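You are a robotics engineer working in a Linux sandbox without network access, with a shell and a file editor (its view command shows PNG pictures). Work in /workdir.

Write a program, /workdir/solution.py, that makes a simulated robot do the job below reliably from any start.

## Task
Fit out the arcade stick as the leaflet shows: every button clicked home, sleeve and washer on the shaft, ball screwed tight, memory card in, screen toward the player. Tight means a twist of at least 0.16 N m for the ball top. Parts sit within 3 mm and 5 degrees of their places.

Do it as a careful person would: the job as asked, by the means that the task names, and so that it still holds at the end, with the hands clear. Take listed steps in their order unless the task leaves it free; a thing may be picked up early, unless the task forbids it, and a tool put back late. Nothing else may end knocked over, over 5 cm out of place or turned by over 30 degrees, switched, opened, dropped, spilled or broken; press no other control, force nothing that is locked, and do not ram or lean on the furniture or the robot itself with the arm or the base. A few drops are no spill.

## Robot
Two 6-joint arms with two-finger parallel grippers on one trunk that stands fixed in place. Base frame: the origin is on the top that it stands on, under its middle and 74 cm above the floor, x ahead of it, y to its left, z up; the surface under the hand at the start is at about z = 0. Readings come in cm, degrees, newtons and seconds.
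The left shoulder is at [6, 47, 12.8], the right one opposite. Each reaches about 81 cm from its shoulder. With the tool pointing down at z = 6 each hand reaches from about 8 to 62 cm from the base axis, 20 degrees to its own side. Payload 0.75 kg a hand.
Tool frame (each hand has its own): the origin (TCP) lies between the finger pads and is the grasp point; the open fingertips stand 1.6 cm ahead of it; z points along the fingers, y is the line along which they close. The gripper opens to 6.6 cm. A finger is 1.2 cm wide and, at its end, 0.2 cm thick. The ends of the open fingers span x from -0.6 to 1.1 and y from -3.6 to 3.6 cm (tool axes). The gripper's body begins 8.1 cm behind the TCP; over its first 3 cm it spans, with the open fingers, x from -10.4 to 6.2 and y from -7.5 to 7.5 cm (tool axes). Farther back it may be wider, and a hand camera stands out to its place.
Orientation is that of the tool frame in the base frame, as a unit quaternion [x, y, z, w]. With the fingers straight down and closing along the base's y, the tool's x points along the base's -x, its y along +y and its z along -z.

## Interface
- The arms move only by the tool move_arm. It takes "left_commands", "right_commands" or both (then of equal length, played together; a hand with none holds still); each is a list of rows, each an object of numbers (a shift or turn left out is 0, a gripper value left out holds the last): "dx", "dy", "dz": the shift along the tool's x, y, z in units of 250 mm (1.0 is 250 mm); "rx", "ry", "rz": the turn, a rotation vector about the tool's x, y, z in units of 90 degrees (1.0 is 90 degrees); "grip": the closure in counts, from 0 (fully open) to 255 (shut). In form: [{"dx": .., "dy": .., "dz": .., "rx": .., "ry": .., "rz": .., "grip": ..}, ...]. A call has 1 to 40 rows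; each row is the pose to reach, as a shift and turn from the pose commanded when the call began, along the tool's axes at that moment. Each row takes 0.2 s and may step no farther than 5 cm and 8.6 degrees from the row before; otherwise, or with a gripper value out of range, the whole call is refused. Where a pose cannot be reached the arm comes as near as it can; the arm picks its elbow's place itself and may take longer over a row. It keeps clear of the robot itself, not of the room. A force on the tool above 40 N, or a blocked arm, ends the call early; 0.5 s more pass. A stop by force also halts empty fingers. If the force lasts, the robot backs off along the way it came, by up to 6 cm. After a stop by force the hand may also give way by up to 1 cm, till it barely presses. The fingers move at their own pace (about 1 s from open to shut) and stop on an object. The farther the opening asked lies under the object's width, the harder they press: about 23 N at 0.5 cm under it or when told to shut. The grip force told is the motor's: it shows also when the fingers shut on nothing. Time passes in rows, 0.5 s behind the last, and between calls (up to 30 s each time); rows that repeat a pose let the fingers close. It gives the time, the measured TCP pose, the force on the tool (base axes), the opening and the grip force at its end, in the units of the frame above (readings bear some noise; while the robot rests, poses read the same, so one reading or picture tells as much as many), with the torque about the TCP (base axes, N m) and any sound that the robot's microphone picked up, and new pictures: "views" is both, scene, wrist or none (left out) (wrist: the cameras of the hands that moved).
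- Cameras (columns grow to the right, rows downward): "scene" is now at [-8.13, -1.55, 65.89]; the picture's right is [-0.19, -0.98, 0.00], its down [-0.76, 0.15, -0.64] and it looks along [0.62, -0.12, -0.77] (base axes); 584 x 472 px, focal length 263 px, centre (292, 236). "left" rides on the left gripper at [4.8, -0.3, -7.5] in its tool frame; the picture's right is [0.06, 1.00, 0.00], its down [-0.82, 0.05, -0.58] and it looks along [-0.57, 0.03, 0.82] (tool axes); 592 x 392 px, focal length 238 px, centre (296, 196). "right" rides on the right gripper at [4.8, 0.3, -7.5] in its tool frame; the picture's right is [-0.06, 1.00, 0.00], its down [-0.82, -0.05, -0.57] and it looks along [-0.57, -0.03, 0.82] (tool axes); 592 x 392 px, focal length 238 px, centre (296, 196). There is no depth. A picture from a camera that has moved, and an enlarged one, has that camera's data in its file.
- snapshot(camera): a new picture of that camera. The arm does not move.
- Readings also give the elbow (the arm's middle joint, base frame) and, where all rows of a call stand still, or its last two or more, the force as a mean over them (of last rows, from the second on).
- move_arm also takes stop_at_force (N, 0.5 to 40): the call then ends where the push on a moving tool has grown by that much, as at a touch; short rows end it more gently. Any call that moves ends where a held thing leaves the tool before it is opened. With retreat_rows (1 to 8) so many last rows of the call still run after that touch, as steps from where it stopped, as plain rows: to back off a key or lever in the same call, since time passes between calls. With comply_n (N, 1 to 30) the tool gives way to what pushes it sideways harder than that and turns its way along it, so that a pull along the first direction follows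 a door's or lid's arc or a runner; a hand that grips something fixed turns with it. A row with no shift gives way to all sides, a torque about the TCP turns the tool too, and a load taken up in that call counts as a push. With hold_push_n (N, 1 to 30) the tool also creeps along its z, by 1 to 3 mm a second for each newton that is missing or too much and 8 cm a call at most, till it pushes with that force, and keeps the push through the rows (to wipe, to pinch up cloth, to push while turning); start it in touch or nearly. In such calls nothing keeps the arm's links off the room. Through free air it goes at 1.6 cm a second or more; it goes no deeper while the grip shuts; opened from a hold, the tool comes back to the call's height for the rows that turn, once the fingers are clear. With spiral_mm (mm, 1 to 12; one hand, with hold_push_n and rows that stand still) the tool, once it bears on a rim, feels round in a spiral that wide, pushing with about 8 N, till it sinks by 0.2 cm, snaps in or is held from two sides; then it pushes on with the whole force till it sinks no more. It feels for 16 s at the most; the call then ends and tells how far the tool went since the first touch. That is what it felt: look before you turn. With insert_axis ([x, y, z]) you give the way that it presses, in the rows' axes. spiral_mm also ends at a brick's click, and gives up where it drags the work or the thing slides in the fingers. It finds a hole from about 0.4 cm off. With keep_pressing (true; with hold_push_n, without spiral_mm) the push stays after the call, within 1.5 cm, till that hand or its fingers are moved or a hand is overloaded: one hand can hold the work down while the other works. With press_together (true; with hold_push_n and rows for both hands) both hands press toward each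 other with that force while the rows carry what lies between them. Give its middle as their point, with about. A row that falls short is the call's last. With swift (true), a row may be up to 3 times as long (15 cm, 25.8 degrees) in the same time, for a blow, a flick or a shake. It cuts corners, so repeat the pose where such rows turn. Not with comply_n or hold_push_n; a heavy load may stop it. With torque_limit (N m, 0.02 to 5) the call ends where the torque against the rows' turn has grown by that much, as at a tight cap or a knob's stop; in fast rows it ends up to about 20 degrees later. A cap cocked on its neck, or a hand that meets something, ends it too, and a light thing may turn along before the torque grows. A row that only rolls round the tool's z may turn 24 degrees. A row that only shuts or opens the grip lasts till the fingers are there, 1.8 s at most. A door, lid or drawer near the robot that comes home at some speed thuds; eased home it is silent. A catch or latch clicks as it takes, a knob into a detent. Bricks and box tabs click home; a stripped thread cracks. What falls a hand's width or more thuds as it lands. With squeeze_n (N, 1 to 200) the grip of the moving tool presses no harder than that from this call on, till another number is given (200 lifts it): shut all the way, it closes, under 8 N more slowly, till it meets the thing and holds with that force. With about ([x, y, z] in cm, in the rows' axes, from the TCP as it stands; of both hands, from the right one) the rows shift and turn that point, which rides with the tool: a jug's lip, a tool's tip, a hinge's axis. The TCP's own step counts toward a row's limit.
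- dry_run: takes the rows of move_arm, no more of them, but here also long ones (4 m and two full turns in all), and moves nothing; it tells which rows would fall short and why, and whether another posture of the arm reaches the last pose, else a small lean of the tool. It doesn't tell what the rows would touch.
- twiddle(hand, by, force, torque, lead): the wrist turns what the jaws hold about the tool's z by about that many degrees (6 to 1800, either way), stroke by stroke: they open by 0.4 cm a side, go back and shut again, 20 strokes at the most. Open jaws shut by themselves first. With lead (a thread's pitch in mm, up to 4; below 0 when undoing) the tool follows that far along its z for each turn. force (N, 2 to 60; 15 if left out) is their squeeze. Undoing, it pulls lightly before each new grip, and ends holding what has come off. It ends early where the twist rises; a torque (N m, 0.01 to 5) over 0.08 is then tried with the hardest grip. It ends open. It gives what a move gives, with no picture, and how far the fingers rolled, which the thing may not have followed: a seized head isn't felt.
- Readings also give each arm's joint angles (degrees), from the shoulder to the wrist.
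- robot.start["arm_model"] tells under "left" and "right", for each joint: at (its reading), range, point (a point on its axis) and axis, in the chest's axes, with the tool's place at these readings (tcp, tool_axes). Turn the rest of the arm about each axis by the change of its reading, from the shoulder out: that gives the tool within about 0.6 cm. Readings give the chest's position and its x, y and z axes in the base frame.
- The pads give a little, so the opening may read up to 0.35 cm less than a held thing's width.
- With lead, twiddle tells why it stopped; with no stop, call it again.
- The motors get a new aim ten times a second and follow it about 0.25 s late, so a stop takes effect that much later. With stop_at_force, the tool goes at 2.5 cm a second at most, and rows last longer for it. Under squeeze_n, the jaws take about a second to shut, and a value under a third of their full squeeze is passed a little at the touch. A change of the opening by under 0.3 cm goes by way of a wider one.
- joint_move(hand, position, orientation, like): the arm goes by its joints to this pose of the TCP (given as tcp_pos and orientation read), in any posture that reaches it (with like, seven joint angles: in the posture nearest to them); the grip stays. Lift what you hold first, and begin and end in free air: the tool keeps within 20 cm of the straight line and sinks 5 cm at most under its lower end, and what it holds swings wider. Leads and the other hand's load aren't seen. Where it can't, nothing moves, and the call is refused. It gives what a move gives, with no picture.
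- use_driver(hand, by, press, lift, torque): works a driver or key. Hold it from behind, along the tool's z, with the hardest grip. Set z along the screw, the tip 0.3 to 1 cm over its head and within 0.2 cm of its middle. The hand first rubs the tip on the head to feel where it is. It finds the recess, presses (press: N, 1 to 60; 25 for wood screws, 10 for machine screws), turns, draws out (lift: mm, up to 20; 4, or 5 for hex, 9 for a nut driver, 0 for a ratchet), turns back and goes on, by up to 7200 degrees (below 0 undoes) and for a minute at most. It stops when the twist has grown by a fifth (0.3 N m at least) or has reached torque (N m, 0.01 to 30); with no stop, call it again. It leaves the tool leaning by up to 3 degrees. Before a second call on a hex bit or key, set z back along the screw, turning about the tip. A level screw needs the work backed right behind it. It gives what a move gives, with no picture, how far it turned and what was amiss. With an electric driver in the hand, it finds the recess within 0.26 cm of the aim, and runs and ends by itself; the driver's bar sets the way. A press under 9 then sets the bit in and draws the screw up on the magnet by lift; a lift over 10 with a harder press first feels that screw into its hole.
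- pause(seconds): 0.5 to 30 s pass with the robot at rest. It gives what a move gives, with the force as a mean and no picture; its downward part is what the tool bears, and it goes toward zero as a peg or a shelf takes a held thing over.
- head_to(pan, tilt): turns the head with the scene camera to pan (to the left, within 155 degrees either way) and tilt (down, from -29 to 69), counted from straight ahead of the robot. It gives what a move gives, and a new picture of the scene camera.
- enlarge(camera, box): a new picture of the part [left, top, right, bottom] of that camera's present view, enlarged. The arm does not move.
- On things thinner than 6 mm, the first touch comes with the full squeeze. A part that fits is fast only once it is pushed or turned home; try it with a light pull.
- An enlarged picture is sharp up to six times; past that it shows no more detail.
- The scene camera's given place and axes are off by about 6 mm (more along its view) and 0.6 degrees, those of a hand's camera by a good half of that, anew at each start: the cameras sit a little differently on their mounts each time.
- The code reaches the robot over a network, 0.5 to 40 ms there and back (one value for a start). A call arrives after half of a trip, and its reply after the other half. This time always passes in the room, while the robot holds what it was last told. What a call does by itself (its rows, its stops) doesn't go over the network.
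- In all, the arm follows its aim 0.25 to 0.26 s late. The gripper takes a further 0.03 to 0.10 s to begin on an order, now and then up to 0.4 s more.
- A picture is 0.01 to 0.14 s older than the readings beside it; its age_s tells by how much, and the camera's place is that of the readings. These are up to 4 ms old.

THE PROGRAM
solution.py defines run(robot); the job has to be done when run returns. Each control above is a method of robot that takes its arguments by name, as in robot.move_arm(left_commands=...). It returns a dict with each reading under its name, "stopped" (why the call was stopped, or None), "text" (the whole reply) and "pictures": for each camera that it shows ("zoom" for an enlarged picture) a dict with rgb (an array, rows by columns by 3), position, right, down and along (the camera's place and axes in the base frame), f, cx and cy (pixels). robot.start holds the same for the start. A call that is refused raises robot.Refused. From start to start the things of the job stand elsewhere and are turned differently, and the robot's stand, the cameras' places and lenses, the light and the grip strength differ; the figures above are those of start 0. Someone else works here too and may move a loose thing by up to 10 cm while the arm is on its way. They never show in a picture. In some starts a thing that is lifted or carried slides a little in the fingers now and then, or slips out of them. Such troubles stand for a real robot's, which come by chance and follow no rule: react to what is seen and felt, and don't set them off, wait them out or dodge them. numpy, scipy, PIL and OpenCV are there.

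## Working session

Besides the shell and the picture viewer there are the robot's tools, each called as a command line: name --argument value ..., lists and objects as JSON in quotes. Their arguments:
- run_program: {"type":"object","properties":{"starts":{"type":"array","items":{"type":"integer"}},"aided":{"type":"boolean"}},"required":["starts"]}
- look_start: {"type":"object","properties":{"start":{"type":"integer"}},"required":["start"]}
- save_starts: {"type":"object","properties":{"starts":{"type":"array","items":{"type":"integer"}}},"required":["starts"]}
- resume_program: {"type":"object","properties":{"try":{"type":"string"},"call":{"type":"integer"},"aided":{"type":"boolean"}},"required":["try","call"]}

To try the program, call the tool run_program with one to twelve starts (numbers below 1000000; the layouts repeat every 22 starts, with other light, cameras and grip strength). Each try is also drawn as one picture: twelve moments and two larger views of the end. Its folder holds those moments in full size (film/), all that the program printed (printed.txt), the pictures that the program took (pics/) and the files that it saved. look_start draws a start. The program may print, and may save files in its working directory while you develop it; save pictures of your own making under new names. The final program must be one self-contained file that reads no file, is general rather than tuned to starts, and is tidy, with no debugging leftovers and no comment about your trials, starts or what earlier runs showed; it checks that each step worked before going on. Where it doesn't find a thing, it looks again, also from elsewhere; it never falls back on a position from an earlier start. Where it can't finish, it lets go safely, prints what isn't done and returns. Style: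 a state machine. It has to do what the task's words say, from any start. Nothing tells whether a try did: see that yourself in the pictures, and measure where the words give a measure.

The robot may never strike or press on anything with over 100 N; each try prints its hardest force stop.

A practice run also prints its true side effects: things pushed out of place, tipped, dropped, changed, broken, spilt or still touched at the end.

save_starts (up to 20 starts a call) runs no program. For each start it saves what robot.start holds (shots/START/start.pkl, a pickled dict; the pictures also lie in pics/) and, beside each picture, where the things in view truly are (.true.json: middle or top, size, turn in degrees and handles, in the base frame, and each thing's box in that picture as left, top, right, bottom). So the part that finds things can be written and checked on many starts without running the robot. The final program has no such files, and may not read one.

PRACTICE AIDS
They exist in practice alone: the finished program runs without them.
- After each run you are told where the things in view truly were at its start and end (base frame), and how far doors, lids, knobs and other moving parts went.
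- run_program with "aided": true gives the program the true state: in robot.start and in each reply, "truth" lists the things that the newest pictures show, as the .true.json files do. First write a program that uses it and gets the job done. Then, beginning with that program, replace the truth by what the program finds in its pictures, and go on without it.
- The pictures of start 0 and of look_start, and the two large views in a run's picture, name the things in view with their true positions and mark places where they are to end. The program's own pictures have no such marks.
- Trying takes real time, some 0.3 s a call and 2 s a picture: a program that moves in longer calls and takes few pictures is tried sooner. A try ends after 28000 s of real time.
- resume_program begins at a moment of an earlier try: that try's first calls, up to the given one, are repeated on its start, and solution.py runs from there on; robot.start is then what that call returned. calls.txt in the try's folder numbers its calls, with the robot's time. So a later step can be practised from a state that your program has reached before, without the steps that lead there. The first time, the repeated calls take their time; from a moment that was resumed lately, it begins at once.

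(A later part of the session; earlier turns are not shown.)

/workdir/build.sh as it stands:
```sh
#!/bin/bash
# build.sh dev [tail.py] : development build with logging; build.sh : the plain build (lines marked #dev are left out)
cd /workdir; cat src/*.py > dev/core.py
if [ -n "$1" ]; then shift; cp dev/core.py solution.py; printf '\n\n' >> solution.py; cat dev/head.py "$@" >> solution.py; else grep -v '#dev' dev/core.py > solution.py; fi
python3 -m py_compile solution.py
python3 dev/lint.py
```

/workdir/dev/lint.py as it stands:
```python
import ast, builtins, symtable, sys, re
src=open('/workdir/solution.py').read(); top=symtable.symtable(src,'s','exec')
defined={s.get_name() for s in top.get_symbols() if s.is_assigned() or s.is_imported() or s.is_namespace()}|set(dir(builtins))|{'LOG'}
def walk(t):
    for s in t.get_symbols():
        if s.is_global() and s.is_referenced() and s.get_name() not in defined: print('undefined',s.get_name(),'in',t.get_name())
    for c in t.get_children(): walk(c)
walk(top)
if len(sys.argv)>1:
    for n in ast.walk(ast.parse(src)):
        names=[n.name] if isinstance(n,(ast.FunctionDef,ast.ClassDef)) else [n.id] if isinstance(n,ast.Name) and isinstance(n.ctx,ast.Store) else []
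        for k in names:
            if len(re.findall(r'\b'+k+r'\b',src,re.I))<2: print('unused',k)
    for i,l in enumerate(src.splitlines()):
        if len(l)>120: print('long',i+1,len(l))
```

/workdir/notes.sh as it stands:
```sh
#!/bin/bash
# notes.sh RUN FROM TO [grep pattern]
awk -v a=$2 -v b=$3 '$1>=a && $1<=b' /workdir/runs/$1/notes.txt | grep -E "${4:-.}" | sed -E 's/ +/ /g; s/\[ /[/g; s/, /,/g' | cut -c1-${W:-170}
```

View /tmp/m0.png

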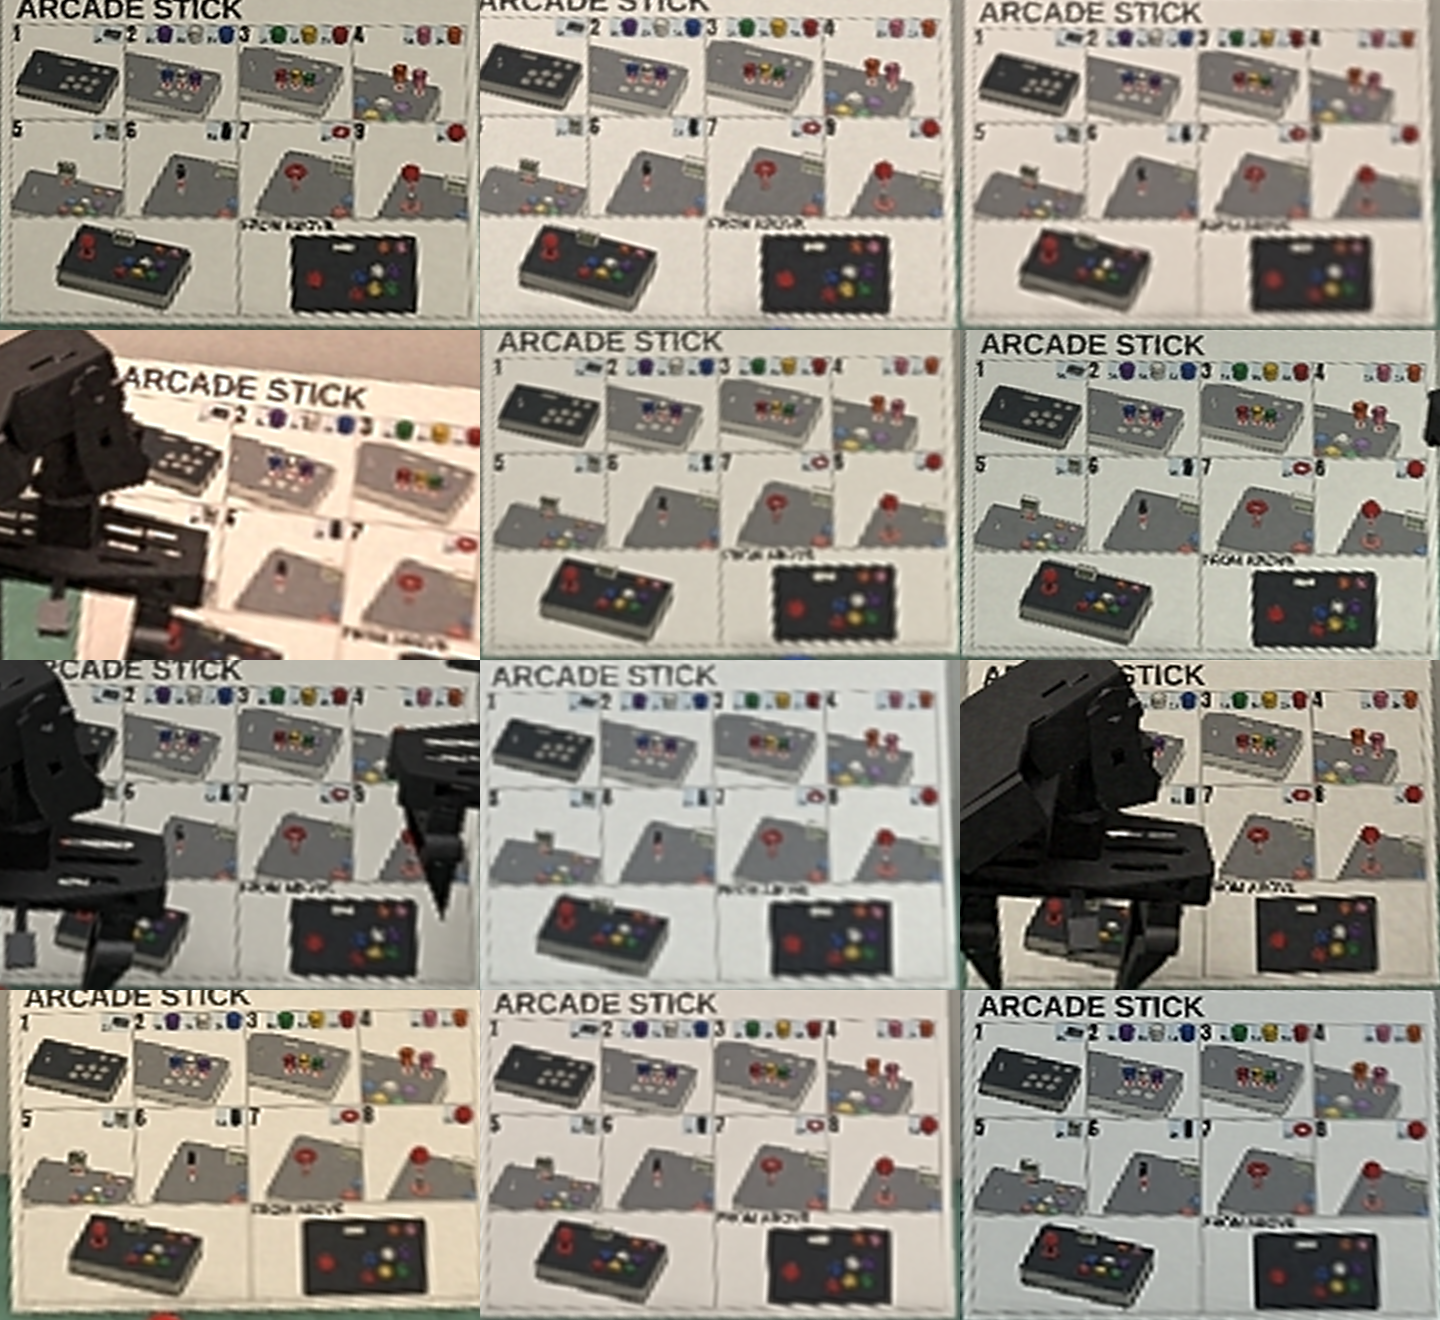

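```bash
cd /workdir && for r in runs/055*; do grep -h "twists" $r/notes.txt | sed "s|^|${r#runs/} |" | cut -c1-170; done; W=120 ./notes.sh 055_start33 425 570 'stroke|==|free twist|over_seat' | head -90
```

```text
055_start33 467 twists [ 0.06  0.02  0.05  0.01  0.03  0.05 -0.01  0.04  0.05  0.03  0.04  0.05  0.06  0.06  0.05  0.04]  []
055_start33 564 twists [0.26 0.28 0.34 0.35 0.32]  []
055_start34 580 twists [0.2  0.19 0.24 0.26 0.26 0.27 0.31 0.35 0.34]  []
055_start35 588 twists [0.24 0.27 0.27 0.29 0.29 0.38 0.62 0.69]  []
055_start36 540 twists [0.13 0.16 0.21 0.27 0.27 0.25 0.28 0.29 0.33 0.36 0.57]  []
055_start37 522 twists [0.16 0.23 0.2  0.32 0.28 0.33 0.32]  []
055_start38 577 twists [0.06 0.05 0.07 0.06 0.02 0.03 0.05 0.04 0.05 0.09 0.04 0.06 0.09 0.07 0.09 0.09]  []
055_start38 629 twists [0.12 0.13 0.17 0.19 0.22 0.28 0.29 0.33 0.31 0.35]  []
055_start39 541 twists [0.24 0.31 0.29 0.27 0.31 0.49]  []
055_start40 580 twists [0.26 0.25 0.27 0.31 0.32 0.33]  []
055_start41 503 twists [0.17 0.22 0.22 0.31 0.31 0.32]  []
055_start42 558 twists [0.12 0.16 0.18 0.21 0.23 0.22 0.28 0.31 0.3  0.33] heard: snap []
055_start43 559 twists [0.2  0.21 0.26 0.24 0.33 0.27 0.3  0.32 0.52]  []
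429 stroke 0.019 [-0.3 -1.6 2.4] 3.37 []
429 == SCREW ball top right 618.8
431 free twist -0.04019559882640706
432 over_seat [0.02 -0.03 0.42 -0.05 -0.02] 0.95 0.97
438 stroke 0.05 [-5.9 -4.7 1.2] 3.37 []
438 == SCREW ball top right 633.0
440 free twist 0.009497686371725277
441 over_seat [0.01 -0.03 0.34 -0.08 -0.02] 0.97 0.97
445 stroke 0.11 [-1.9 0.2 1.4] 3.37 []
445 == TIGHTEN ball top right 645.9
447 free twist 0.0005233086495289684
448 over_seat [-0.02 0.02 0.33 0.03 0.06] 0.61 0.97
467 == SCREW ball top right 666.0
469 free twist 1.12083502209145e-05
470 over_seat [0.01 -0.03 0.25 -0.05 -0.02] 0.94 0.97
474 stroke 0.03 [0.5 5.3 -0.5] 3.33 []
475 stroke 0.049 [0.2 5.2 -1.7] 3.33 []
476 stroke 0.059 [1. 5. -1.7] 3.33 []
477 stroke 0.058 [4.3 7. -0.8] 3.37 []
478 stroke 0.028 [5.1 7.4 0.4] 3.33 []
479 stroke 0.018 [1.8 5.4 -0.4] 3.33 []
480 stroke 0.018 [2.3 3.1 0.2] 3.33 []
481 stroke 0.06 [2.8 2.5 -0.7] 3.33 []
482 stroke 0.039 [1.7 2.9 -0.8] 3.33 []
483 stroke 0.029 [0.4 0.2 0.8] 3.33 []
484 stroke 0.049 [0.7 -0.8 -0.4] 3.33 []
485 stroke 0.05 [-0.4 -1.1 -0.3] 3.33 []
486 stroke -0.001 [-0.6 -0.3 1.3] 3.33 []
487 stroke 0.048 [-1.3 -1.1 0.2] 3.33 []
487 == SCREW ball top right 684.6
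489 free twist 0.0003771579866896011
490 over_seat [0.01 -0.03 0.16 -0.06 0. ] 0.98 0.97
494 stroke 0.06 [1.2 4.3 -0.5] 3.37 []
495 stroke 0.06 [1.8 8.6 0.3] 3.37 []
496 stroke 0.038 [2.4 8.7 0.9] 3.37 []
497 stroke 0.048 [4.2 8.5 0. ] 3.37 []
498 stroke 0.068 [3.4 5.7 -0.5] 3.37 []
499 stroke -0.001 [3. 4.8 0.4] 3.37 []
500 stroke -0.031 [2. 4.7 -0.2] 3.37 []
501 stroke 0.05 [2.4 3.5 0. ] 3.37 []
502 stroke 0.03 [0.9 2.3 -0.9] 3.37 []
503 stroke -0.001 [0.4 0.3 0.2] 3.37 []
504 stroke 0.008 [0.7 -0.6 0. ] 3.37 []
505 stroke 0.049 [0.1 1.3 -0.4] 3.37 []
506 stroke 0.039 [-1.7 -0.2 0.1] 3.37 []
507 stroke 0.099 [-2.6 -0.6 0.3] 3.37 []
507 == SCREW ball top right 704.7
509 free twist -0.0003739852047609038
510 over_seat [0. -0.03 0.09 -0.08 0.01] 0.97 0.97
516 stroke 0.06 [0.5 4.6 -0.2] 3.4 []
517 stroke 0.05 [-0.1 5. -0.1] 3.4 []
518 stroke 0.028 [2. 6.1 0. ] 3.4 []
519 stroke 0.059 [1.1 5.2 -0.8] 3.4 []
520 stroke 0.03 [2. 4.6 0.4] 3.4 []
521 stroke 0.029 [3. 4.2 -0.1] 3.4 []
522 stroke 0.008 [2.9 3.8 0.4] 3.4 []
523 stroke -0.0 [2.9 4.2 0.4] 3.4 []
524 stroke 0.039 [1.2 1.3 -0.1] 3.4 []
525 stroke 0.019 [0.6 1.2 0.3] 3.4 []
526 stroke -0.001 [2. 1.4 -0.1] 3.37 []
527 stroke 0.06 [0.5 2.1 0.5] 3.37 []
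528 stroke 0.07 [-0.2 0.3 0. ] 3.37 []
529 stroke 0.009 [1.2 2.2 1.2] 3.37 []
529 == SCREW ball top right 726.2
531 free twist -0.01993083396052538
532 over_seat [0.01 -0.03 0.01 -0.07 -0.02] 0.97 0.97
539 stroke 0.051 [0.7 4.5 0.7] 3.37 []
540 stroke 0.079 [0.5 3.9 -1.7] 3.37 []
541 stroke 0.079 [1.6 6.3 -2.3] 3.37 []
542 stroke 0.028 [2.4 5.1 -0.4] 3.37 []
543 stroke 0.038 [1.8 4.8 -0.9] 3.37 []
544 stroke 0.019 [2.9 6.1 -1.1] 3.37 []
545 stroke 0.009 [3.6 4.1 -0.4] 3.37 []
546 stroke 0.078 [1.8 2.2 0. ] 3.37 []
547 stroke 0.008 [1.5 1.8 0.3] 3.37 []
548 stroke 0.059 [0. 0.5 0. ] 3.37 []
549 stroke 0.029 [-1.1 -1.2 -0.1] 3.37 []
550 stroke 0.209 [0. -1.6 0.2] 3.4 []
550 == TIGHTEN ball top right 747.4
552 free twist -0.011086188901374434
553 over_seat [-0.04 0.02 -0.06 -0.01 0.01] 0.77 0.98
566 == CHECK ball top right 764.3
568 over_seat [-0.04 0.05 -0.15 0.02 -0. ] 0.89 0.99
568 == FINISH ball top right 765.3
```

```bash
cd /workdir && W=140 ./notes.sh 055_start40 281 385 '==|held|aimed|lowered|swept|in |gripped|carry' | head -70
```

```text
281 == CHOOSE memory card right 397.8
281 == EXAMINE memory card right 397.8
284 == CHOOSE memory card right 402.5
284 == GRASP memory card right 402.5
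294 gripped [0.01 -0.08 0.14 -0.52 0.46] 4.58 4.74 hold [3.15 0.01 5.5 0.32 29.33]
296 held [2.97 -0.06 5.51 0.44 29.07] 0.88 4.58
296 == CARRY memory card right 419.1
296 carry 3.6 [34.77 -11.81 8.05 -0.69 29.34] [42.57 38.21 65.74 19.06 98.49 -138.76]
298 held [3.02 -0.03 5.43 0.13 28.67] 0.94 4.58
298 == INSERT memory card right 427.0
301 held [3.01 -0.02 5.47 -0.02 28.64] 0.88 4.58
301 aimed [-0.06 0.07 0.58 0.4 -0.1 ]
302 lowered [0.04 0.02 0.06 -0.07 -0.52] [-4.7 -3.3 -1.9] []
305 swept [-0.13 0.15 0.05 0.52 0.55] [3.7 5.2 4. ] []
308 swept [-0.04 0.08 0.03 0.16 0.11] [1.4 0.6 1.4] []
311 swept [-0.12 0.15 0.05 0.38 0.44] [1.7 1.9 2.8] []
311 == CARRY memory card right 466.6
311 carry 3.5 [34.67 -11.85 8.12 -0.06 28.63] [42.6 37.22 67.14 19.04 97.16 -138.74]
313 held [3.02 -0.03 5.43 0.1 28.59] 0.95 4.58
313 == INSERT memory card right 468.6
316 held [3. -0.03 5.46 0.1 28.47] 0.88 4.58
319 aimed [-0.06 0.05 0.6 0.17 -0.09]
320 lowered [-0.01 0.08 0.05 -0.19 -0.54] [-0.7 -1. 1.4] []
323 swept [-0.16 0.16 0.05 0.65 0.56] [1.4 2.5 2.6] []
326 swept [-0.24 -0.13 -0.1 0.18 0.46] [1.8 4.9 4.1] []
329 swept [-0.12 0.22 0.01 0.4 0.37] [3.3 3.5 5. ] []
329 == CARRY memory card right 510.5
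329 carry 3.5 [34.67 -11.85 8.13 -0.21 28.4 ] [42.7 37.15 67.16 18.81 97.1 -138.68]
331 held [3.01 -0.03 5.44 0.08 28.48] 0.95 4.58
331 == INSERT memory card right 512.5
334 held [3. -0.02 5.46 0.07 28.5 ] 0.88 4.58
339 aimed [0.03 0.08 0.41 1. -0.14]
340 lowered [0.18 0.03 0.06 0.49 -0.7 ] [-2.9 -2.7 -0.4] []
343 swept [-0.12 -0.2 -0.24 -0.09 -0.03] [-2.1 0.8 0.1] []
351 in True [-0.1 -0.21 -3.14 -0.66 -0.16] [-6.5 -2.9 -2.2] []
353 == PRESS memory card right 547.2
361 == CHECK memory card right 558.0
367 == CHOOSE sleeve right 570.4
367 == GRASP sleeve right 570.4
374 gripped [-0.07 -0.08 0.05 -0.92 0.58] 1.26 1.41 hold [0.78 -0.05 2.68 0.27 18.94]
376 held [0.56 -0.02 2.73 -0.02 15.92] 0.84 1.26
376 == CARRY sleeve right 586.4
376 carry 1.6 [27.03 -5.42 8.11 4.09 -15.15] [68.51 19.42 93.7 -14.79 58.25 59.93]
378 held [0.58 -0.01 2.7 0.04 15.39] 0.73 1.21
378 == INSERT sleeve right 590.6
381 held [0.62 -0.02 2.77 -0.19 20.51] 0.72 1.21
```

```bash
cd /workdir && ./build.sh && python3 dev/lint.py x; cp solution.py /tmp/clean_v2.py; wc -l solution.py; grep -nE "note\(|#dev|truth|tru\(|open\(|pickle|Log\(|maybe_drop|checkpoint" solution.py; grep -n "#" solution.py | cut -c1-170; sed -n 1,30p solution.py; tail -5 solution.py
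```

```text
1988 solution.py
20:# ---------------------------------------------------------------- geometry
174:# ---------------------------------------------------------------- the case
175:# Its frame lies in the middle of the panel: x to the player's right, y away from the player.
298:# ---------------------------------------------------------------- the parts
299:# A part's frame lies in the middle of its foot, with z up when it is fitted.
321:    pieces: tuple  # corners of convex pieces
322:    rests: tuple  # the poses in which it can lie on a level surface, the upright one first
323:    seat: tuple  # where its foot belongs, in the case's frame
377:# ---------------------------------------------------------------- seeing the parts
566:    if part is SLEEVE:  # it is blacker than shadows are
619:    if part.kind == "button" and floor == PANEL_HEIGHT:  # it may lie aslant in the mouth of a hole
802:# ---------------------------------------------------------------- the arms
1021:# ---------------------------------------------------------------- keeping clear of things
1023:FIXTURES = [(lathe((5.5, 0), (5.5, 70)), shift()),  # the robot's trunk
1024:            (lathe((11, 0), (11, 5)), shift(6, 47)), (lathe((11, 0), (11, 5)), shift(6, -47)),  # the arms' feet
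1026:            (block(30, 30, 0, 5), shift(50, 55.5)), (block(30, 30, 0, 11), shift(45, 68)),  # other people's work
1081:# ---------------------------------------------------------------- planning
1088:           "ball": (BALL_MIDDLE, 1.1)}  # how high a part is pinched, and how far the fingertips reach past that
1179:            if part.kind == "button":  # one that is let go with only its foot in the hole may cock
1281:# ---------------------------------------------------------------- looking
1284:UNUSABLE_PICTURE = (IndexError, ValueError, cv2.error)  # what a picture with nothing in it may give rise to
1401:        slant = np.clip(angle_between(hold[:3, 2], view.eye - part.middle(hold)) / 7, 1, 5)  # unclear from end-on
1426:# ---------------------------------------------------------------- the job
1430:# Heights of a part's foot over the panel: clear of its seat, at the seat's mouth, surely in it, and when let go.
1436:ON_BALL = {LIGHT_SQUEEZE: 3.05, FULL_SQUEEZE: 2.4}  # openings that give these forces but cannot squeeze the ball out
1437:DOWN, TIGHT = 0.105, 0.3  # twists on the ball in N m as the wrist reads them, with its own friction
1461:# How often a state may come round for one part before the job is given up.
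1477:        self.plan = None  # where the tool is going
1478:        self.hold = None  # the pose of the part in the tool's frame, while it is held
1479:        self.examined = False  # whether it is known which way the loose part faces
1480:        self.failures = []  # the plans that did not work
1481:        self.misses = 0  # how often in a row the fingers shut without getting it
1482:        self.misfits = 0  # how often it was laid down again because it would not go in
1483:        self.losses = 0  # how often it was not where it was thought to be
1484:        self.last_seen = None  # where it was last, once it has been taken or lost
1505:    # ---- finding the next part
1543:            del bench.loose[part]  # so near the shaft it can only be on the stud
1602:        if part is BALL and self.misfits:  # its hole lies aslant, on the side that the camera cannot get round to
1607:    # ---- taking it
1656:    # ---- fitting it
1681:        if part is WASHER and (detour := self.look_at_work(close=True)):  # the sleeve's rim may have tipped it
1747:        steps = 1 if height > 0.33 else 14  # pads that slid far on a ball that is down would drag the case along
1801:    # ---- when things go wrong, and the end
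1831:    # ---- what the states share
1932:        if arm.opening < 2 * BALL_RADIUS - 0.23:  # the ball is off the pads and may be in the fingers' way
"""Fits out the arcade stick in the leaflet's order: buttons, card, sleeve, washer, ball.

Lengths are in cm and angles in degrees; a pose is a 4 x 4 matrix. The scene camera finds the
things, the hand cameras guide each grasp and each insertion, and a state machine (Job) checks
every step before it goes on.
"""
import itertools
from collections import Counter
from contextlib import suppress
from dataclasses import dataclass, replace
from enum import Enum, auto
from functools import cached_property

import cv2
import numpy as np
from scipy.optimize import nnls
from scipy.spatial import ConvexHull
from scipy.spatial.transform import Rotation

# ---------------------------------------------------------------- geometry

UP = np.array([0.0, 0.0, 1.0])
norm = np.linalg.norm
inv = np.linalg.inv


def unit(v):
    return v / (norm(v, axis=-1, keepdims=True) + 1e-12)


        return State.CARRY if moved or posture_cost(arm, self.tool_at(self.part.seat[2])) == np.inf else None


def run(robot):
    Job(robot).run()
```

run_program --starts '[110,111,112,113,114,115,116,139,118,119,120,55]'

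```text
start 110: the program ran to its end; ended at 832 s after 592 calls; force stops 0; side effects: none; picture: runs/056_start110/film.png
truly, at the start (base frame, cm): arcade stick case middle [26.3, -18.9, 4.5], turned 179.0 degrees; shaft sleeve middle [36.0, 13.1, 1.3], turned -81.0 degrees; dust washer middle [25.0, -3.1, 1.9], turned -89.0 degrees; memory card middle [33.3, 17.3, 3.3], turned 4.0 degrees; large red button middle [43.9, -41.3, 1.5], turned -6.0 degrees; large yellow button middle [48.3, -21.7, 1.5], turned 59.0 degrees; large green button middle [36.5, -37.3, 1.5], turned -29.0 degrees; large blue button middle [41.8, -3.7, 1.5], turned 20.0 degrees; large white button middle [47.4, -31.8, 1.5], turned -69.0 degrees; large purple button middle [16.5, -38.0, 1.5], turned -53.0 degrees; small orange button middle [37.5, 1.7, 1.5], turned 71.0 degrees; small pink button middle [47.1, -8.2, 1.5], turned -80.0 degrees; ball top middle [47.7, -1.9, 1.6], turned 18.0 degrees; peg holder middle [25.0, -3.1, 1.2], turned -89.0 degrees; memory module middle [25.0, -62.6, 2.4], turned 0.0 degrees; memory module middle [25.0, -66.1, 2.4], turned 0.0 degrees
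truly, at the end (base frame, cm): arcade stick case middle [26.2, -19.1, 4.5], turned 179.0 degrees; shaft sleeve middle [35.0, -18.1, 6.6], turned -102.0 degrees; dust washer middle [35.1, -18.0, 5.4], turned -61.0 degrees; memory card middle [28.3, -25.4, 5.0], turned 179.0 degrees; large red button middle [25.5, -14.5, 4.6], turned 11.0 degrees; large yellow button middle [21.7, -15.7, 4.6], turned 54.0 degrees; large green button middle [17.9, -15.6, 4.6], turned 4.0 degrees; large blue button middle [24.7, -18.5, 4.6], turned 24.0 degrees; large white button middle [20.9, -19.7, 4.6], turned -58.0 degrees; large purple button middle [17.1, -19.6, 4.6], turned -14.0 degrees; small orange button middle [19.3, -25.2, 4.6], turned 66.0 degrees; small pink button middle [15.5, -25.1, 4.6], turned -51.0 degrees; ball top middle [35.1, -18.1, 9.7], turned 78.0 degrees; new fan middle [28.3, 35.5, 2.8], turned -90.0 degrees; fan holder middle [28.3, 35.5, 0.9], turned -90.0 degrees; memory module middle [25.0, -62.6, 2.4], turned 0.0 degrees
The arcade stick is fitted out.

start 111: the program ran to its end; ended at 770 s after 558 calls; force stops 0; side effects: none; picture: runs/056_start111/film.png
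truly, at the start (base frame, cm): arcade stick case middle [29.2, -13.5, 4.5], turned -89.0 degrees; shaft sleeve middle [22.8, 15.9, 1.3], turned -179.0 degrees; dust washer middle [25.4, 4.8, 1.9], turned -90.0 degrees; memory card middle [43.6, -5.8, 3.3], turned 135.0 degrees; large red button middle [44.8, -15.6, 1.5], turned -73.0 degrees; large yellow button middle [15.3, -30.3, 1.5], turned 115.0 degrees; large green button middle [35.8, -46.3, 1.5], turned 92.0 degrees; large blue button middle [16.2, -2.1, 1.5], turned -87.0 degrees; large white button middle [42.2, -27.9, 1.5], turned -176.0 degrees; large purple button middle [16.3, -16.6, 1.5], turned 75.0 degrees; small orange button middle [39.5, -34.1, 1.5], turned 125.0 degrees; small pink button middle [2.0, -33.5, 1.5], turned 80.0 degrees; ball top middle [42.8, 0.7, 1.6], turned -175.0 degrees; peg holder middle [25.4, 4.8, 1.2], turned -90.0 degrees; leaflet middle [59.2, -14.0, 13.3], turned -90.0 degrees; new fan middle [23.3, 35.5, 2.8], turned -90.0 degrees
truly, at the end (base frame, cm): arcade stick case middle [29.2, -13.5, 4.5], turned -89.0 degrees; shaft sleeve middle [27.8, -4.8, 6.6], turned -171.0 degrees; dust washer middle [27.8, -4.8, 5.4], turned -150.0 degrees; memory card middle [35.3, -11.1, 5.0], turned -89.0 degrees; large red button middle [24.6, -14.4, 4.6], turned -78.0 degrees; large yellow button middle [26.0, -18.2, 4.6], turned 102.0 degrees; large green button middle [26.1, -22.0, 4.6], turned 146.0 degrees; large blue button middle [28.6, -15.0, 4.6], turned -33.0 degrees; large white button middle [30.0, -18.8, 4.6], turned -130.0 degrees; large purple button middle [30.1, -22.6, 4.6], turned 101.0 degrees; small orange button middle [35.5, -20.2, 4.6], turned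 139.0 degrees; small pink button middle [35.6, -24.0, 4.6], turned 12.0 degrees; ball top middle [27.8, -4.7, 9.7], turned -51.0 degrees; new fan middle [23.3, 35.5, 2.8], turned -90.0 degrees; red scrap tray middle [36.3, 34.0, 1.3], turned -90.0 degrees; fan holder middle [23.3, 35.5, 0.9], turned -90.0 degrees
The arcade stick is fitted out.

start 112: the program ran to its end; ended at 734 s after 560 calls; force stops 0; side effects: none; picture: runs/056_start112/film.png
truly, at the start (base frame, cm): arcade stick case middle [35.5, -19.1, 4.5], turned -94.0 degrees; shaft sleeve middle [33.1, 12.3, 1.3], turned -136.0 degrees; dust washer middle [33.2, 0.6, 1.9], turned -84.0 degrees; memory card middle [46.1, 1.8, 3.3], turned -125.0 degrees; large red button middle [20.1, -49.0, 1.5], turned 37.0 degrees; large yellow button middle [55.7, -43.7, 1.5], turned 157.0 degrees; large green button middle [48.8, -22.4, 1.5], turned 3.0 degrees; large blue button middle [12.7, -18.2, 1.5], turned 138.0 degrees; large white button middle [31.8, -55.5, 1.5], turned -152.0 degrees; large purple button middle [38.9, -41.8, 1.5], turned 137.0 degrees; small orange button middle [37.6, -51.1, 1.5], turned 172.0 degrees; small pink button middle [21.9, -37.4, 1.5], turned 24.0 degrees; ball top middle [20.5, -1.2, 1.6], turned -109.0 degrees; leaflet middle [64.2, 48.0, 13.3], turned -90.0 degrees; new fan middle [28.3, 30.5, 2.8], turned -90.0 degrees; red scrap tray middle [41.3, 29.0, 1.3], turned -90.0 degrees
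truly, at the end (base frame, cm): arcade stick case middle [35.5, -19.2, 4.5], turned -94.0 degrees; shaft sleeve middle [35.0, -10.3, 6.6], turned 162.0 degrees; dust washer middle [35.0, -10.3, 5.4], turned -133.0 degrees; memory card middle [41.9, -17.4, 5.0], turned -94.0 degrees; large red button middle [30.9, -19.6, 4.6], turned 97.0 degrees; large yellow button middle [31.9, -23.5, 4.6], turned -83.0 degrees; large green button middle [31.6, -27.3, 4.6], turned -158.0 degrees; large blue button middle [34.8, -20.6, 4.6], turned 124.0 degrees; large white button middle [35.9, -24.5, 4.6], turned -23.0 degrees; large purple button middle [35.6, -28.3, 4.6], turned 164.0 degrees; small orange button middle [41.2, -26.4, 4.6], turned -137.0 degrees; small pink button middle [41.0, -30.2, 4.6], turned 36.0 degrees; ball top middle [35.0, -10.3, 9.7], turned -23.0 degrees; new fan middle [28.3, 30.5, 2.8], turned -90.0 degrees; fan holder middle [28.3, 30.5, 0.9], turned -90.0 degrees; red scrap tray middle [41.3, 29.0, 1.3], turned -90.0 degrees
The arcade stick is fitted out.

start 113: the program ran to its end; ended at 608 s after 264 calls; force stops 0; side effects: none; picture: runs/056_start113/film.png
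truly, at the start (base frame, cm): arcade stick case middle [27.4, -16.9, 4.5], turned -93.0 degrees; shaft sleeve middle [31.9, 3.3, 1.3], turned -131.0 degrees; dust washer middle [15.2, 7.1, 1.9], turned -94.0 degrees; memory card middle [43.2, 16.1, 3.3], turned -34.0 degrees; large red button middle [50.7, -38.3, 1.5], turned 165.0 degrees; large yellow button middle [42.5, -22.8, 1.5], turned 5.0 degrees; large green button middle [20.2, -42.3, 1.5], turned 80.0 degrees; large blue button middle [26.5, -35.3, 1.5], turned 112.0 degrees; large white button middle [43.2, -48.0, 1.5], turned 18.0 degrees; large purple button middle [34.4, -40.8, 1.5], turned 163.0 degrees; small orange button middle [11.2, -17.5, 1.5], turned 4.0 degrees; small pink button middle [40.9, -33.2, 1.5], turned -64.0 degrees; ball top middle [42.2, 4.4, 1.6], turned 15.0 degrees; leaflet middle [59.2, 53.0, 13.3], turned -90.0 degrees; red scrap tray middle [36.3, 34.0, 1.3], turned -90.0 degrees; new fan middle [23.3, 35.5, 2.8], turned -90.0 degrees
truly, at the end (base frame, cm): arcade stick case middle [27.4, -16.9, 4.5], turned -93.0 degrees; shaft sleeve middle [31.9, 3.3, 1.3], turned -131.0 degrees; dust washer middle [15.2, 7.1, 1.9], turned -94.0 degrees; memory card middle [43.2, 16.1, 3.3], turned -34.0 degrees; large red button middle [50.7, -38.3, 1.5], turned 165.0 degrees; large yellow button middle [42.5, -22.8, 1.5], turned 5.0 degrees; large green button middle [20.2, -42.3, 1.5], turned 80.0 degrees; large blue button middle [26.5, -35.3, 1.5], turned 112.0 degrees; large white button middle [43.2, -48.0, 1.5], turned 18.0 degrees; large purple button middle [34.4, -40.8, 1.5], turned 163.0 degrees; small orange button middle [11.2, -17.5, 1.5], turned 4.0 degrees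; small pink button middle [40.9, -33.2, 1.5], turned -64.0 degrees; ball top middle [42.2, 4.4, 1.6], turned 15.0 degrees; new fan middle [23.3, 35.5, 2.8], turned -90.0 degrees; fan holder middle [23.3, 35.5, 0.9], turned -90.0 degrees; red scrap tray middle [36.3, 34.0, 1.3], turned -90.0 degrees
purple button: no progress in SURVEY
Not done: purple button, white button, blue button, green button, yellow button, red button, pink button, orange button, memory card, sleeve, washer, ball top

start 114: the program ran to its end; ended at 776 s after 573 calls; force stops 0; side effects: none; picture: runs/056_start114/film.png
truly, at the start (base frame, cm): arcade stick case middle [31.2, -12.3, 4.5], turned -87.0 degrees; shaft sleeve middle [49.4, -2.7, 1.3], turned 60.0 degrees; dust washer middle [30.4, 11.0, 1.9], turned -84.0 degrees; memory card middle [48.9, -16.0, 3.3], turned 4.0 degrees; large red button middle [25.3, -30.2, 1.5], turned 169.0 degrees; large yellow button middle [13.5, -32.1, 1.5], turned -110.0 degrees; large green button middle [37.4, -48.4, 1.5], turned -56.0 degrees; large blue button middle [15.2, -14.3, 1.5], turned -97.0 degrees; large white button middle [48.4, -44.9, 1.5], turned 138.0 degrees; large purple button middle [45.0, -23.0, 1.5], turned 116.0 degrees; small orange button middle [32.3, -42.2, 1.5], turned 53.0 degrees; small pink button middle [42.8, -31.8, 1.5], turned 72.0 degrees; ball top middle [51.5, 12.8, 1.6], turned -164.0 degrees; red scrap tray middle [41.3, 34.0, 1.3], turned -90.0 degrees; new fan middle [28.3, 35.5, 2.8], turned -90.0 degrees; fan holder middle [28.3, 35.5, 0.9], turned -90.0 degrees
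truly, at the end (base frame, cm): arcade stick case middle [31.2, -12.2, 4.5], turned -87.0 degrees; shaft sleeve middle [29.6, -3.5, 6.6], turned 31.0 degrees; dust washer middle [29.5, -3.5, 5.4], turned -98.0 degrees; memory card middle [37.3, -9.7, 5.0], turned -87.0 degrees; large red button middle [26.7, -13.3, 4.6], turned 164.0 degrees; large yellow button middle [28.2, -17.0, 4.6], turned -121.0 degrees; large green button middle [28.4, -20.8, 4.6], turned -8.0 degrees; large blue button middle [30.7, -13.8, 4.6], turned -119.0 degrees; large white button middle [32.2, -17.5, 4.6], turned -176.0 degrees; large purple button middle [32.4, -21.3, 4.6], turned 137.0 degrees; small orange button middle [37.8, -18.7, 4.6], turned 82.0 degrees; small pink button middle [38.0, -22.5, 4.6], turned 105.0 degrees; ball top middle [29.5, -3.5, 9.7], turned -112.0 degrees; new fan middle [28.3, 35.5, 2.8], turned -90.0 degrees; fan holder middle [28.3, 35.5, 0.9], turned -90.0 degrees; memory module middle [25.0, -62.6, 2.4], turned 0.0 degrees
The arcade stick is fitted out.

start 115: the program ran to its end; ended at 806 s after 580 calls; force stops 0; side effects: none; picture: runs/056_start115/film.png
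truly, at the start (base frame, cm): arcade stick case middle [27.8, -13.4, 4.5], turned -89.0 degrees; shaft sleeve middle [8.6, -18.0, 1.3], turned -26.0 degrees; dust washer middle [23.4, 10.6, 1.9], turned -94.0 degrees; memory card middle [38.1, 9.7, 3.3], turned -110.0 degrees; large red button middle [13.1, -30.5, 1.5], turned 118.0 degrees; large yellow button middle [29.9, -32.2, 1.5], turned -99.0 degrees; large green button middle [25.8, -46.8, 1.5], turned -51.0 degrees; large blue button middle [53.7, -43.9, 1.5], turned -171.0 degrees; large white button middle [40.0, -36.1, 1.5], turned 150.0 degrees; large purple button middle [13.5, -10.9, 1.5], turned 54.0 degrees; small orange button middle [25.0, -38.8, 1.5], turned 1.0 degrees; small pink button middle [40.8, -17.1, 1.5], turned -130.0 degrees; ball top middle [11.2, 2.7, 1.6], turned -14.0 degrees; leaflet middle [59.1, 53.0, 13.3], turned -90.0 degrees; red scrap tray middle [36.3, 34.0, 1.3], turned -90.0 degrees; new fan middle [23.3, 35.5, 2.8], turned -90.0 degrees
truly, at the end (base frame, cm): arcade stick case middle [27.6, -13.5, 4.5], turned -88.0 degrees; shaft sleeve middle [26.0, -4.7, 6.6], turned -94.0 degrees; dust washer middle [26.0, -4.7, 5.4], turned -151.0 degrees; memory card middle [33.7, -11.0, 5.0], turned -88.0 degrees; large red button middle [23.0, -14.4, 4.6], turned 126.0 degrees; large yellow button middle [24.4, -18.2, 4.6], turned -109.0 degrees; large green button middle [24.6, -22.0, 4.6], turned 14.0 degrees; large blue button middle [27.0, -15.0, 4.6], turned -106.0 degrees; large white button middle [28.5, -18.7, 4.6], turned 176.0 degrees; large purple button middle [28.6, -22.5, 4.6], turned 14.0 degrees; small orange button middle [34.0, -20.0, 4.6], turned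 46.0 degrees; small pink button middle [34.2, -23.8, 4.6], turned -91.0 degrees; ball top middle [26.0, -4.7, 9.7], turned 90.0 degrees; new fan middle [23.3, 35.5, 2.8], turned -90.0 degrees; fan holder middle [23.3, 35.5, 0.9], turned -90.0 degrees; red scrap tray middle [36.3, 34.0, 1.3], turned -90.0 degrees
The arcade stick is fitted out.

start 116: the program ran to its end; ended at 748 s after 547 calls; force stops 0; side effects: none; picture: runs/056_start116/film.png
truly, at the start (base frame, cm): arcade stick case middle [31.9, -17.3, 4.5], turned -89.0 degrees; shaft sleeve middle [19.3, -18.5, 1.3], turned -38.0 degrees; dust washer middle [39.8, 1.6, 1.9], turned -86.0 degrees; memory card middle [44.9, -24.5, 3.3], turned 83.0 degrees; large red button middle [40.6, -39.2, 1.5], turned 123.0 degrees; large yellow button middle [46.3, -36.2, 1.5], turned -175.0 degrees; large green button middle [13.7, -25.6, 1.5], turned -137.0 degrees; large blue button middle [18.5, -48.3, 1.5], turned -72.0 degrees; large white button middle [42.8, -50.6, 1.5], turned 8.0 degrees; large purple button middle [52.1, -42.4, 1.5], turned 37.0 degrees; small orange button middle [22.9, -35.3, 1.5], turned -94.0 degrees; small pink button middle [34.3, -44.2, 1.5], turned -144.0 degrees; ball top middle [27.4, 10.1, 1.6], turned -127.0 degrees; leaflet middle [64.2, 48.0, 13.3], turned -90.0 degrees; new fan middle [28.3, 30.5, 2.8], turned -90.0 degrees; red scrap tray middle [41.3, 29.0, 1.3], turned -90.0 degrees
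truly, at the end (base frame, cm): arcade stick case middle [31.9, -17.3, 4.5], turned -89.0 degrees; shaft sleeve middle [30.6, -8.5, 6.6], turned -31.0 degrees; dust washer middle [30.6, -8.4, 5.4], turned -134.0 degrees; memory card middle [38.0, -15.0, 5.0], turned -89.0 degrees; large red button middle [27.3, -18.2, 4.6], turned 151.0 degrees; large yellow button middle [28.7, -22.0, 4.6], turned -167.0 degrees; large green button middle [28.7, -25.8, 4.6], turned -151.0 degrees; large blue button middle [31.3, -18.8, 4.6], turned -21.0 degrees; large white button middle [32.7, -22.6, 4.6], turned 57.0 degrees; large purple button middle [32.7, -26.4, 4.6], turned -25.0 degrees; small orange button middle [38.2, -24.1, 4.6], turned -78.0 degrees; small pink button middle [38.3, -27.9, 4.6], turned -97.0 degrees; ball top middle [30.6, -8.6, 9.7], turned -22.0 degrees; new fan middle [28.3, 30.5, 2.8], turned -90.0 degrees; fan holder middle [28.3, 30.5, 0.9], turned -90.0 degrees; memory module middle [25.0, -67.6, 2.4], turned 0.0 degrees
The arcade stick is fitted out.

start 139: the program ran to its end; ended at 854 s after 586 calls; force stops 0; side effects: none; picture: runs/056_start139/film.png
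truly, at the start (base frame, cm): arcade stick case middle [27.9, -13.2, 4.5], turned -91.0 degrees; shaft sleeve middle [37.6, 7.7, 1.3], turned 62.0 degrees; dust washer middle [22.1, 10.2, 1.9], turned -95.0 degrees; memory card middle [5.6, -8.4, 3.3], turned -109.0 degrees; large red button middle [18.3, -37.8, 1.5], turned 8.0 degrees; large yellow button middle [30.6, -31.8, 1.5], turned 65.0 degrees; large green button middle [44.0, -32.6, 1.5], turned -87.0 degrees; large blue button middle [42.3, -26.1, 1.5], turned -7.0 degrees; large white button middle [44.2, -18.2, 1.5], turned 87.0 degrees; large purple button middle [38.3, -34.6, 1.5], turned -1.0 degrees; small orange button middle [44.3, -13.1, 1.5], turned 111.0 degrees; small pink button middle [27.7, -43.5, 1.5], turned 45.0 degrees; ball top middle [36.9, 13.8, 1.6], turned 12.0 degrees; peg holder middle [22.1, 10.2, 1.2], turned -95.0 degrees; leaflet middle [58.7, -11.0, 13.3], turned -92.0 degrees; new fan middle [23.3, 35.5, 2.8], turned -90.0 degrees
truly, at the end (base frame, cm): arcade stick case middle [27.3, -11.5, 4.5], turned -90.0 degrees; shaft sleeve middle [26.0, -2.8, 6.6], turned 38.0 degrees; dust washer middle [26.1, -2.8, 5.4], turned -112.0 degrees; memory card middle [33.5, -9.3, 5.0], turned -90.0 degrees; large red button middle [22.7, -12.3, 4.6], turned 10.0 degrees; large yellow button middle [24.0, -16.1, 4.6], turned 34.0 degrees; large green button middle [24.0, -19.9, 4.6], turned -101.0 degrees; large blue button middle [26.7, -13.0, 4.6], turned 29.0 degrees; large white button middle [28.0, -16.8, 4.6], turned 78.0 degrees; large purple button middle [28.0, -20.6, 4.6], turned 34.0 degrees; small orange button middle [33.5, -18.3, 4.6], turned 105.0 degrees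; small pink button middle [33.5, -22.1, 4.6], turned 86.0 degrees; ball top middle [26.0, -2.7, 9.7], turned -15.0 degrees; new fan middle [23.3, 35.5, 2.8], turned -90.0 degrees; red scrap tray middle [36.3, 34.0, 1.3], turned -90.0 degrees; fan holder middle [23.3, 35.5, 0.9], turned -90.0 degrees
ball top: THREAD was cut short (row 11 steps farther than a row can; nothing moved)
The arcade stick is fitted out.

start 118: the program ran to its end; ended at 727 s after 548 calls; force stops 0; side effects: none; picture: runs/056_start118/film.png
truly, at the start (base frame, cm): arcade stick case middle [32.6, -14.6, 4.5], turned -83.0 degrees; shaft sleeve middle [47.3, 0.6, 1.3], turned 3.0 degrees; dust washer middle [34.1, 9.0, 1.9], turned -98.0 degrees; memory card middle [41.0, 21.3, 3.3], turned -116.0 degrees; large red button middle [31.9, -49.2, 1.5], turned 55.0 degrees; large yellow button middle [35.8, -36.4, 1.5], turned 127.0 degrees; large green button middle [47.9, -16.7, 1.5], turned 122.0 degrees; large blue button middle [15.6, -29.5, 1.5], turned -109.0 degrees; large white button middle [47.2, -48.1, 1.5], turned 105.0 degrees; large purple button middle [17.4, -17.3, 1.5], turned -133.0 degrees; small orange button middle [28.5, -41.8, 1.5], turned 179.0 degrees; small pink button middle [47.8, -33.0, 1.5], turned 152.0 degrees; ball top middle [49.4, -9.2, 1.6], turned -91.0 degrees; peg holder middle [34.1, 9.0, 1.2], turned -98.0 degrees; leaflet middle [62.8, -15.5, 13.3], turned -89.0 degrees; new fan middle [28.3, 35.5, 2.8], turned -90.0 degrees
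truly, at the end (base frame, cm): arcade stick case middle [32.5, -14.6, 4.5], turned -83.0 degrees; shaft sleeve middle [30.2, -6.0, 6.6], turned -23.0 degrees; dust washer middle [30.2, -6.1, 5.4], turned -142.0 degrees; memory card middle [38.4, -11.6, 5.0], turned -83.0 degrees; large red button middle [28.1, -16.0, 4.6], turned 123.0 degrees; large yellow button middle [29.9, -19.6, 4.6], turned 162.0 degrees; large green button middle [30.3, -23.4, 4.6], turned 93.0 degrees; large blue button middle [32.1, -16.2, 4.6], turned -105.0 degrees; large white button middle [33.9, -19.8, 4.6], turned 176.0 degrees; large purple button middle [34.4, -23.5, 4.6], turned -168.0 degrees; small orange button middle [39.6, -20.5, 4.6], turned -162.0 degrees; small pink button middle [40.1, -24.3, 4.6], turned 157.0 degrees; ball top middle [30.2, -6.0, 9.7], turned -69.0 degrees; new fan middle [28.3, 35.5, 2.8], turned -90.0 degrees; fan holder middle [28.3, 35.5, 0.9], turned -90.0 degrees; memory module middle [25.0, -62.6, 2.4], turned 0.0 degrees
The arcade stick is fitted out.

start 119: the program ran to its end; ended at 985 s after 667 calls; force stops 0; side effects: none; picture: runs/056_start119/film.png
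truly, at the start (base frame, cm): arcade stick case middle [29.1, -15.8, 4.5], turned -93.0 degrees; shaft sleeve middle [9.1, 7.5, 0.7], turned 73.0 degrees; dust washer middle [18.9, 5.4, 1.9], turned -85.0 degrees; memory card middle [17.2, 14.2, 3.3], turned 179.0 degrees; large red button middle [13.7, -10.7, 1.5], turned 45.0 degrees; large yellow button middle [41.4, -34.8, 1.5], turned -36.0 degrees; large green button middle [13.8, -35.9, 1.5], turned -69.0 degrees; large blue button middle [45.2, -24.5, 1.5], turned -9.0 degrees; large white button middle [10.5, -23.8, 1.5], turned -60.0 degrees; large purple button middle [43.6, -14.4, 1.5], turned -148.0 degrees; small orange button middle [27.6, -46.8, 1.5], turned 7.0 degrees; small pink button middle [39.1, 4.7, 1.5], turned 2.0 degrees; ball top middle [25.3, 0.1, 1.7], turned -17.0 degrees; peg holder middle [18.9, 5.4, 1.2], turned -85.0 degrees; processor fan middle [35.0, -63.5, 0.8], turned -90.0 degrees; memory module middle [20.0, -62.6, 2.4], turned 0.0 degrees
truly, at the end (base frame, cm): arcade stick case middle [28.9, -15.9, 4.5], turned -92.0 degrees; shaft sleeve middle [28.0, -7.1, 6.6], turned -30.0 degrees; dust washer middle [28.0, -7.2, 5.4], turned -156.0 degrees; memory card middle [35.2, -14.0, 5.0], turned -92.0 degrees; large red button middle [24.3, -16.5, 4.6], turned 79.0 degrees; large yellow button middle [25.4, -20.4, 4.6], turned -14.0 degrees; large green button middle [25.3, -24.2, 4.6], turned -71.0 degrees; large blue button middle [28.3, -17.4, 4.6], turned 1.0 degrees; large white button middle [29.4, -21.2, 4.6], turned -85.0 degrees; large purple button middle [29.2, -25.0, 4.6], turned -149.0 degrees; small orange button middle [34.8, -23.0, 4.6], turned 34.0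 degrees; small pink button middle [34.7, -26.8, 4.6], turned -13.0 degrees; ball top middle [28.1, -7.1, 9.7], turned 80.0 degrees; new fan middle [23.3, 35.5, 2.8], turned -90.0 degrees; red scrap tray middle [36.3, 34.0, 1.3], turned -90.0 degrees; fan holder middle [23.3, 35.5, 0.9], turned -90.0 degrees
The arcade stick is fitted out.

start 120: the program ran to its end; ended at 754 s after 554 calls; force stops 0; side effects: none; picture: runs/056_start120/film.png
truly, at the start (base frame, cm): arcade stick case middle [23.6, -13.4, 4.5], turned -102.0 degrees; dust washer middle [25.1, 10.5, 1.9], turned -105.0 degrees; memory card middle [42.5, 4.2, 3.3], turned -82.0 degrees; large red button middle [27.0, -37.9, 1.5], turned 146.0 degrees; large yellow button middle [42.7, -33.8, 1.5], turned 24.0 degrees; large green button middle [17.0, -34.7, 1.5], turned 65.0 degrees; large blue button middle [41.6, -41.1, 1.5], turned 78.0 degrees; large white button middle [51.4, -33.2, 1.5], turned 156.0 degrees; large purple button middle [24.5, -46.4, 1.5], turned -12.0 degrees; small orange button middle [35.8, -34.8, 1.5], turned -118.0 degrees; small pink button middle [40.8, -24.6, 1.5], turned 166.0 degrees; ball top middle [42.3, -6.8, 1.6], turned -48.0 degrees; leaflet middle [59.2, 53.0, 13.3], turned -90.0 degrees; red scrap tray middle [36.3, 34.0, 1.3], turned -90.0 degrees; new fan middle [23.3, 35.5, 2.8], turned -90.0 degrees; processor fan middle [35.0, -63.5, 0.8], turned -90.0 degrees
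truly, at the end (base frame, cm): arcade stick case middle [21.7, -7.1, 4.5], turned -103.0 degrees; shaft sleeve middle [22.5, 1.7, 6.6], turned -173.0 degrees; dust washer middle [22.4, 1.8, 5.4], turned -87.0 degrees; memory card middle [28.2, -6.3, 5.0], turned -103.0 degrees; large red button middle [17.0, -6.9, 4.6], turned -129.0 degrees; large yellow button middle [17.5, -10.9, 4.6], turned 21.0 degrees; large green button middle [16.7, -14.6, 4.6], turned 89.0 degrees; large blue button middle [20.8, -8.4, 4.6], turned 122.0 degrees; large white button middle [21.2, -12.4, 4.6], turned 130.0 degrees; large purple button middle [20.4, -16.1, 4.6], turned 52.0 degrees; small orange button middle [26.3, -15.1, 4.6], turned -68.0 degrees; small pink button middle [25.4, -18.8, 4.6], turned -159.0 degrees; ball top middle [22.4, 1.8, 9.7], turned 73.0 degrees; new fan middle [23.3, 35.5, 2.8], turned -90.0 degrees; red scrap tray middle [36.3, 34.0, 1.3], turned -90.0 degrees; fan holder middle [23.3, 35.5, 0.9], turned -90.0 degrees
The arcade stick is fitted out.

start 55: the program ran to its end; ended at 870 s after 609 calls; force stops 0; side effects: none; picture: runs/056_start55/film.png
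truly, at the start (base frame, cm): arcade stick case middle [35.1, -19.6, 4.5], turned -84.0 degrees; shaft sleeve middle [17.8, 7.4, 1.3], turned 144.0 degrees; dust washer middle [32.6, 1.5, 1.9], turned -90.0 degrees; memory card middle [32.4, 11.0, 3.3], turned 167.0 degrees; large red button middle [20.2, -55.8, 1.5], turned 106.0 degrees; large yellow button middle [8.9, -27.1, 1.5], turned -148.0 degrees; large green button middle [20.3, -34.8, 1.5], turned 119.0 degrees; large blue button middle [50.5, -24.3, 1.5], turned 153.0 degrees; large white button middle [27.2, -40.2, 1.5], turned -152.0 degrees; large purple button middle [44.5, -48.5, 1.5], turned -86.0 degrees; small orange button middle [43.3, -39.0, 1.5], turned -59.0 degrees; small pink button middle [28.3, -49.4, 1.5], turned 23.0 degrees; ball top middle [20.5, 1.7, 1.6], turned -116.0 degrees; leaflet middle [64.2, 48.0, 13.3], turned -90.0 degrees; new fan middle [28.3, 30.5, 2.8], turned -90.0 degrees; red scrap tray middle [41.3, 29.0, 1.3], turned -90.0 degrees
truly, at the end (base frame, cm): arcade stick case middle [35.1, -19.7, 4.5], turned -84.0 degrees; shaft sleeve middle [33.0, -11.1, 6.6], turned 90.0 degrees; dust washer middle [33.0, -11.1, 5.4], turned -137.0 degrees; memory card middle [41.0, -16.8, 5.0], turned -84.0 degrees; large red button middle [30.7, -21.0, 4.6], turned -124.0 degrees; large yellow button middle [32.4, -24.6, 4.6], turned 174.0 degrees; large green button middle [32.8, -28.4, 4.6], turned 114.0 degrees; large blue button middle [34.7, -21.2, 4.6], turned 145.0 degrees; large white button middle [36.4, -24.9, 4.6], turned -136.0 degrees; large purple button middle [36.8, -28.6, 4.6], turned -71.0 degrees; small orange button middle [42.1, -25.8, 4.6],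 turned -30.0 degrees; small pink button middle [42.5, -29.5, 4.6], turned 90.0 degrees; ball top middle [33.0, -11.1, 9.7], turned -17.0 degrees; new fan middle [28.3, 30.5, 2.8], turned -90.0 degrees; fan holder middle [28.3, 30.5, 0.9], turned -90.0 degrees; memory module middle [25.0, -67.5, 2.4], turned 0.0 degrees
The arcade stick is fitted out.
```

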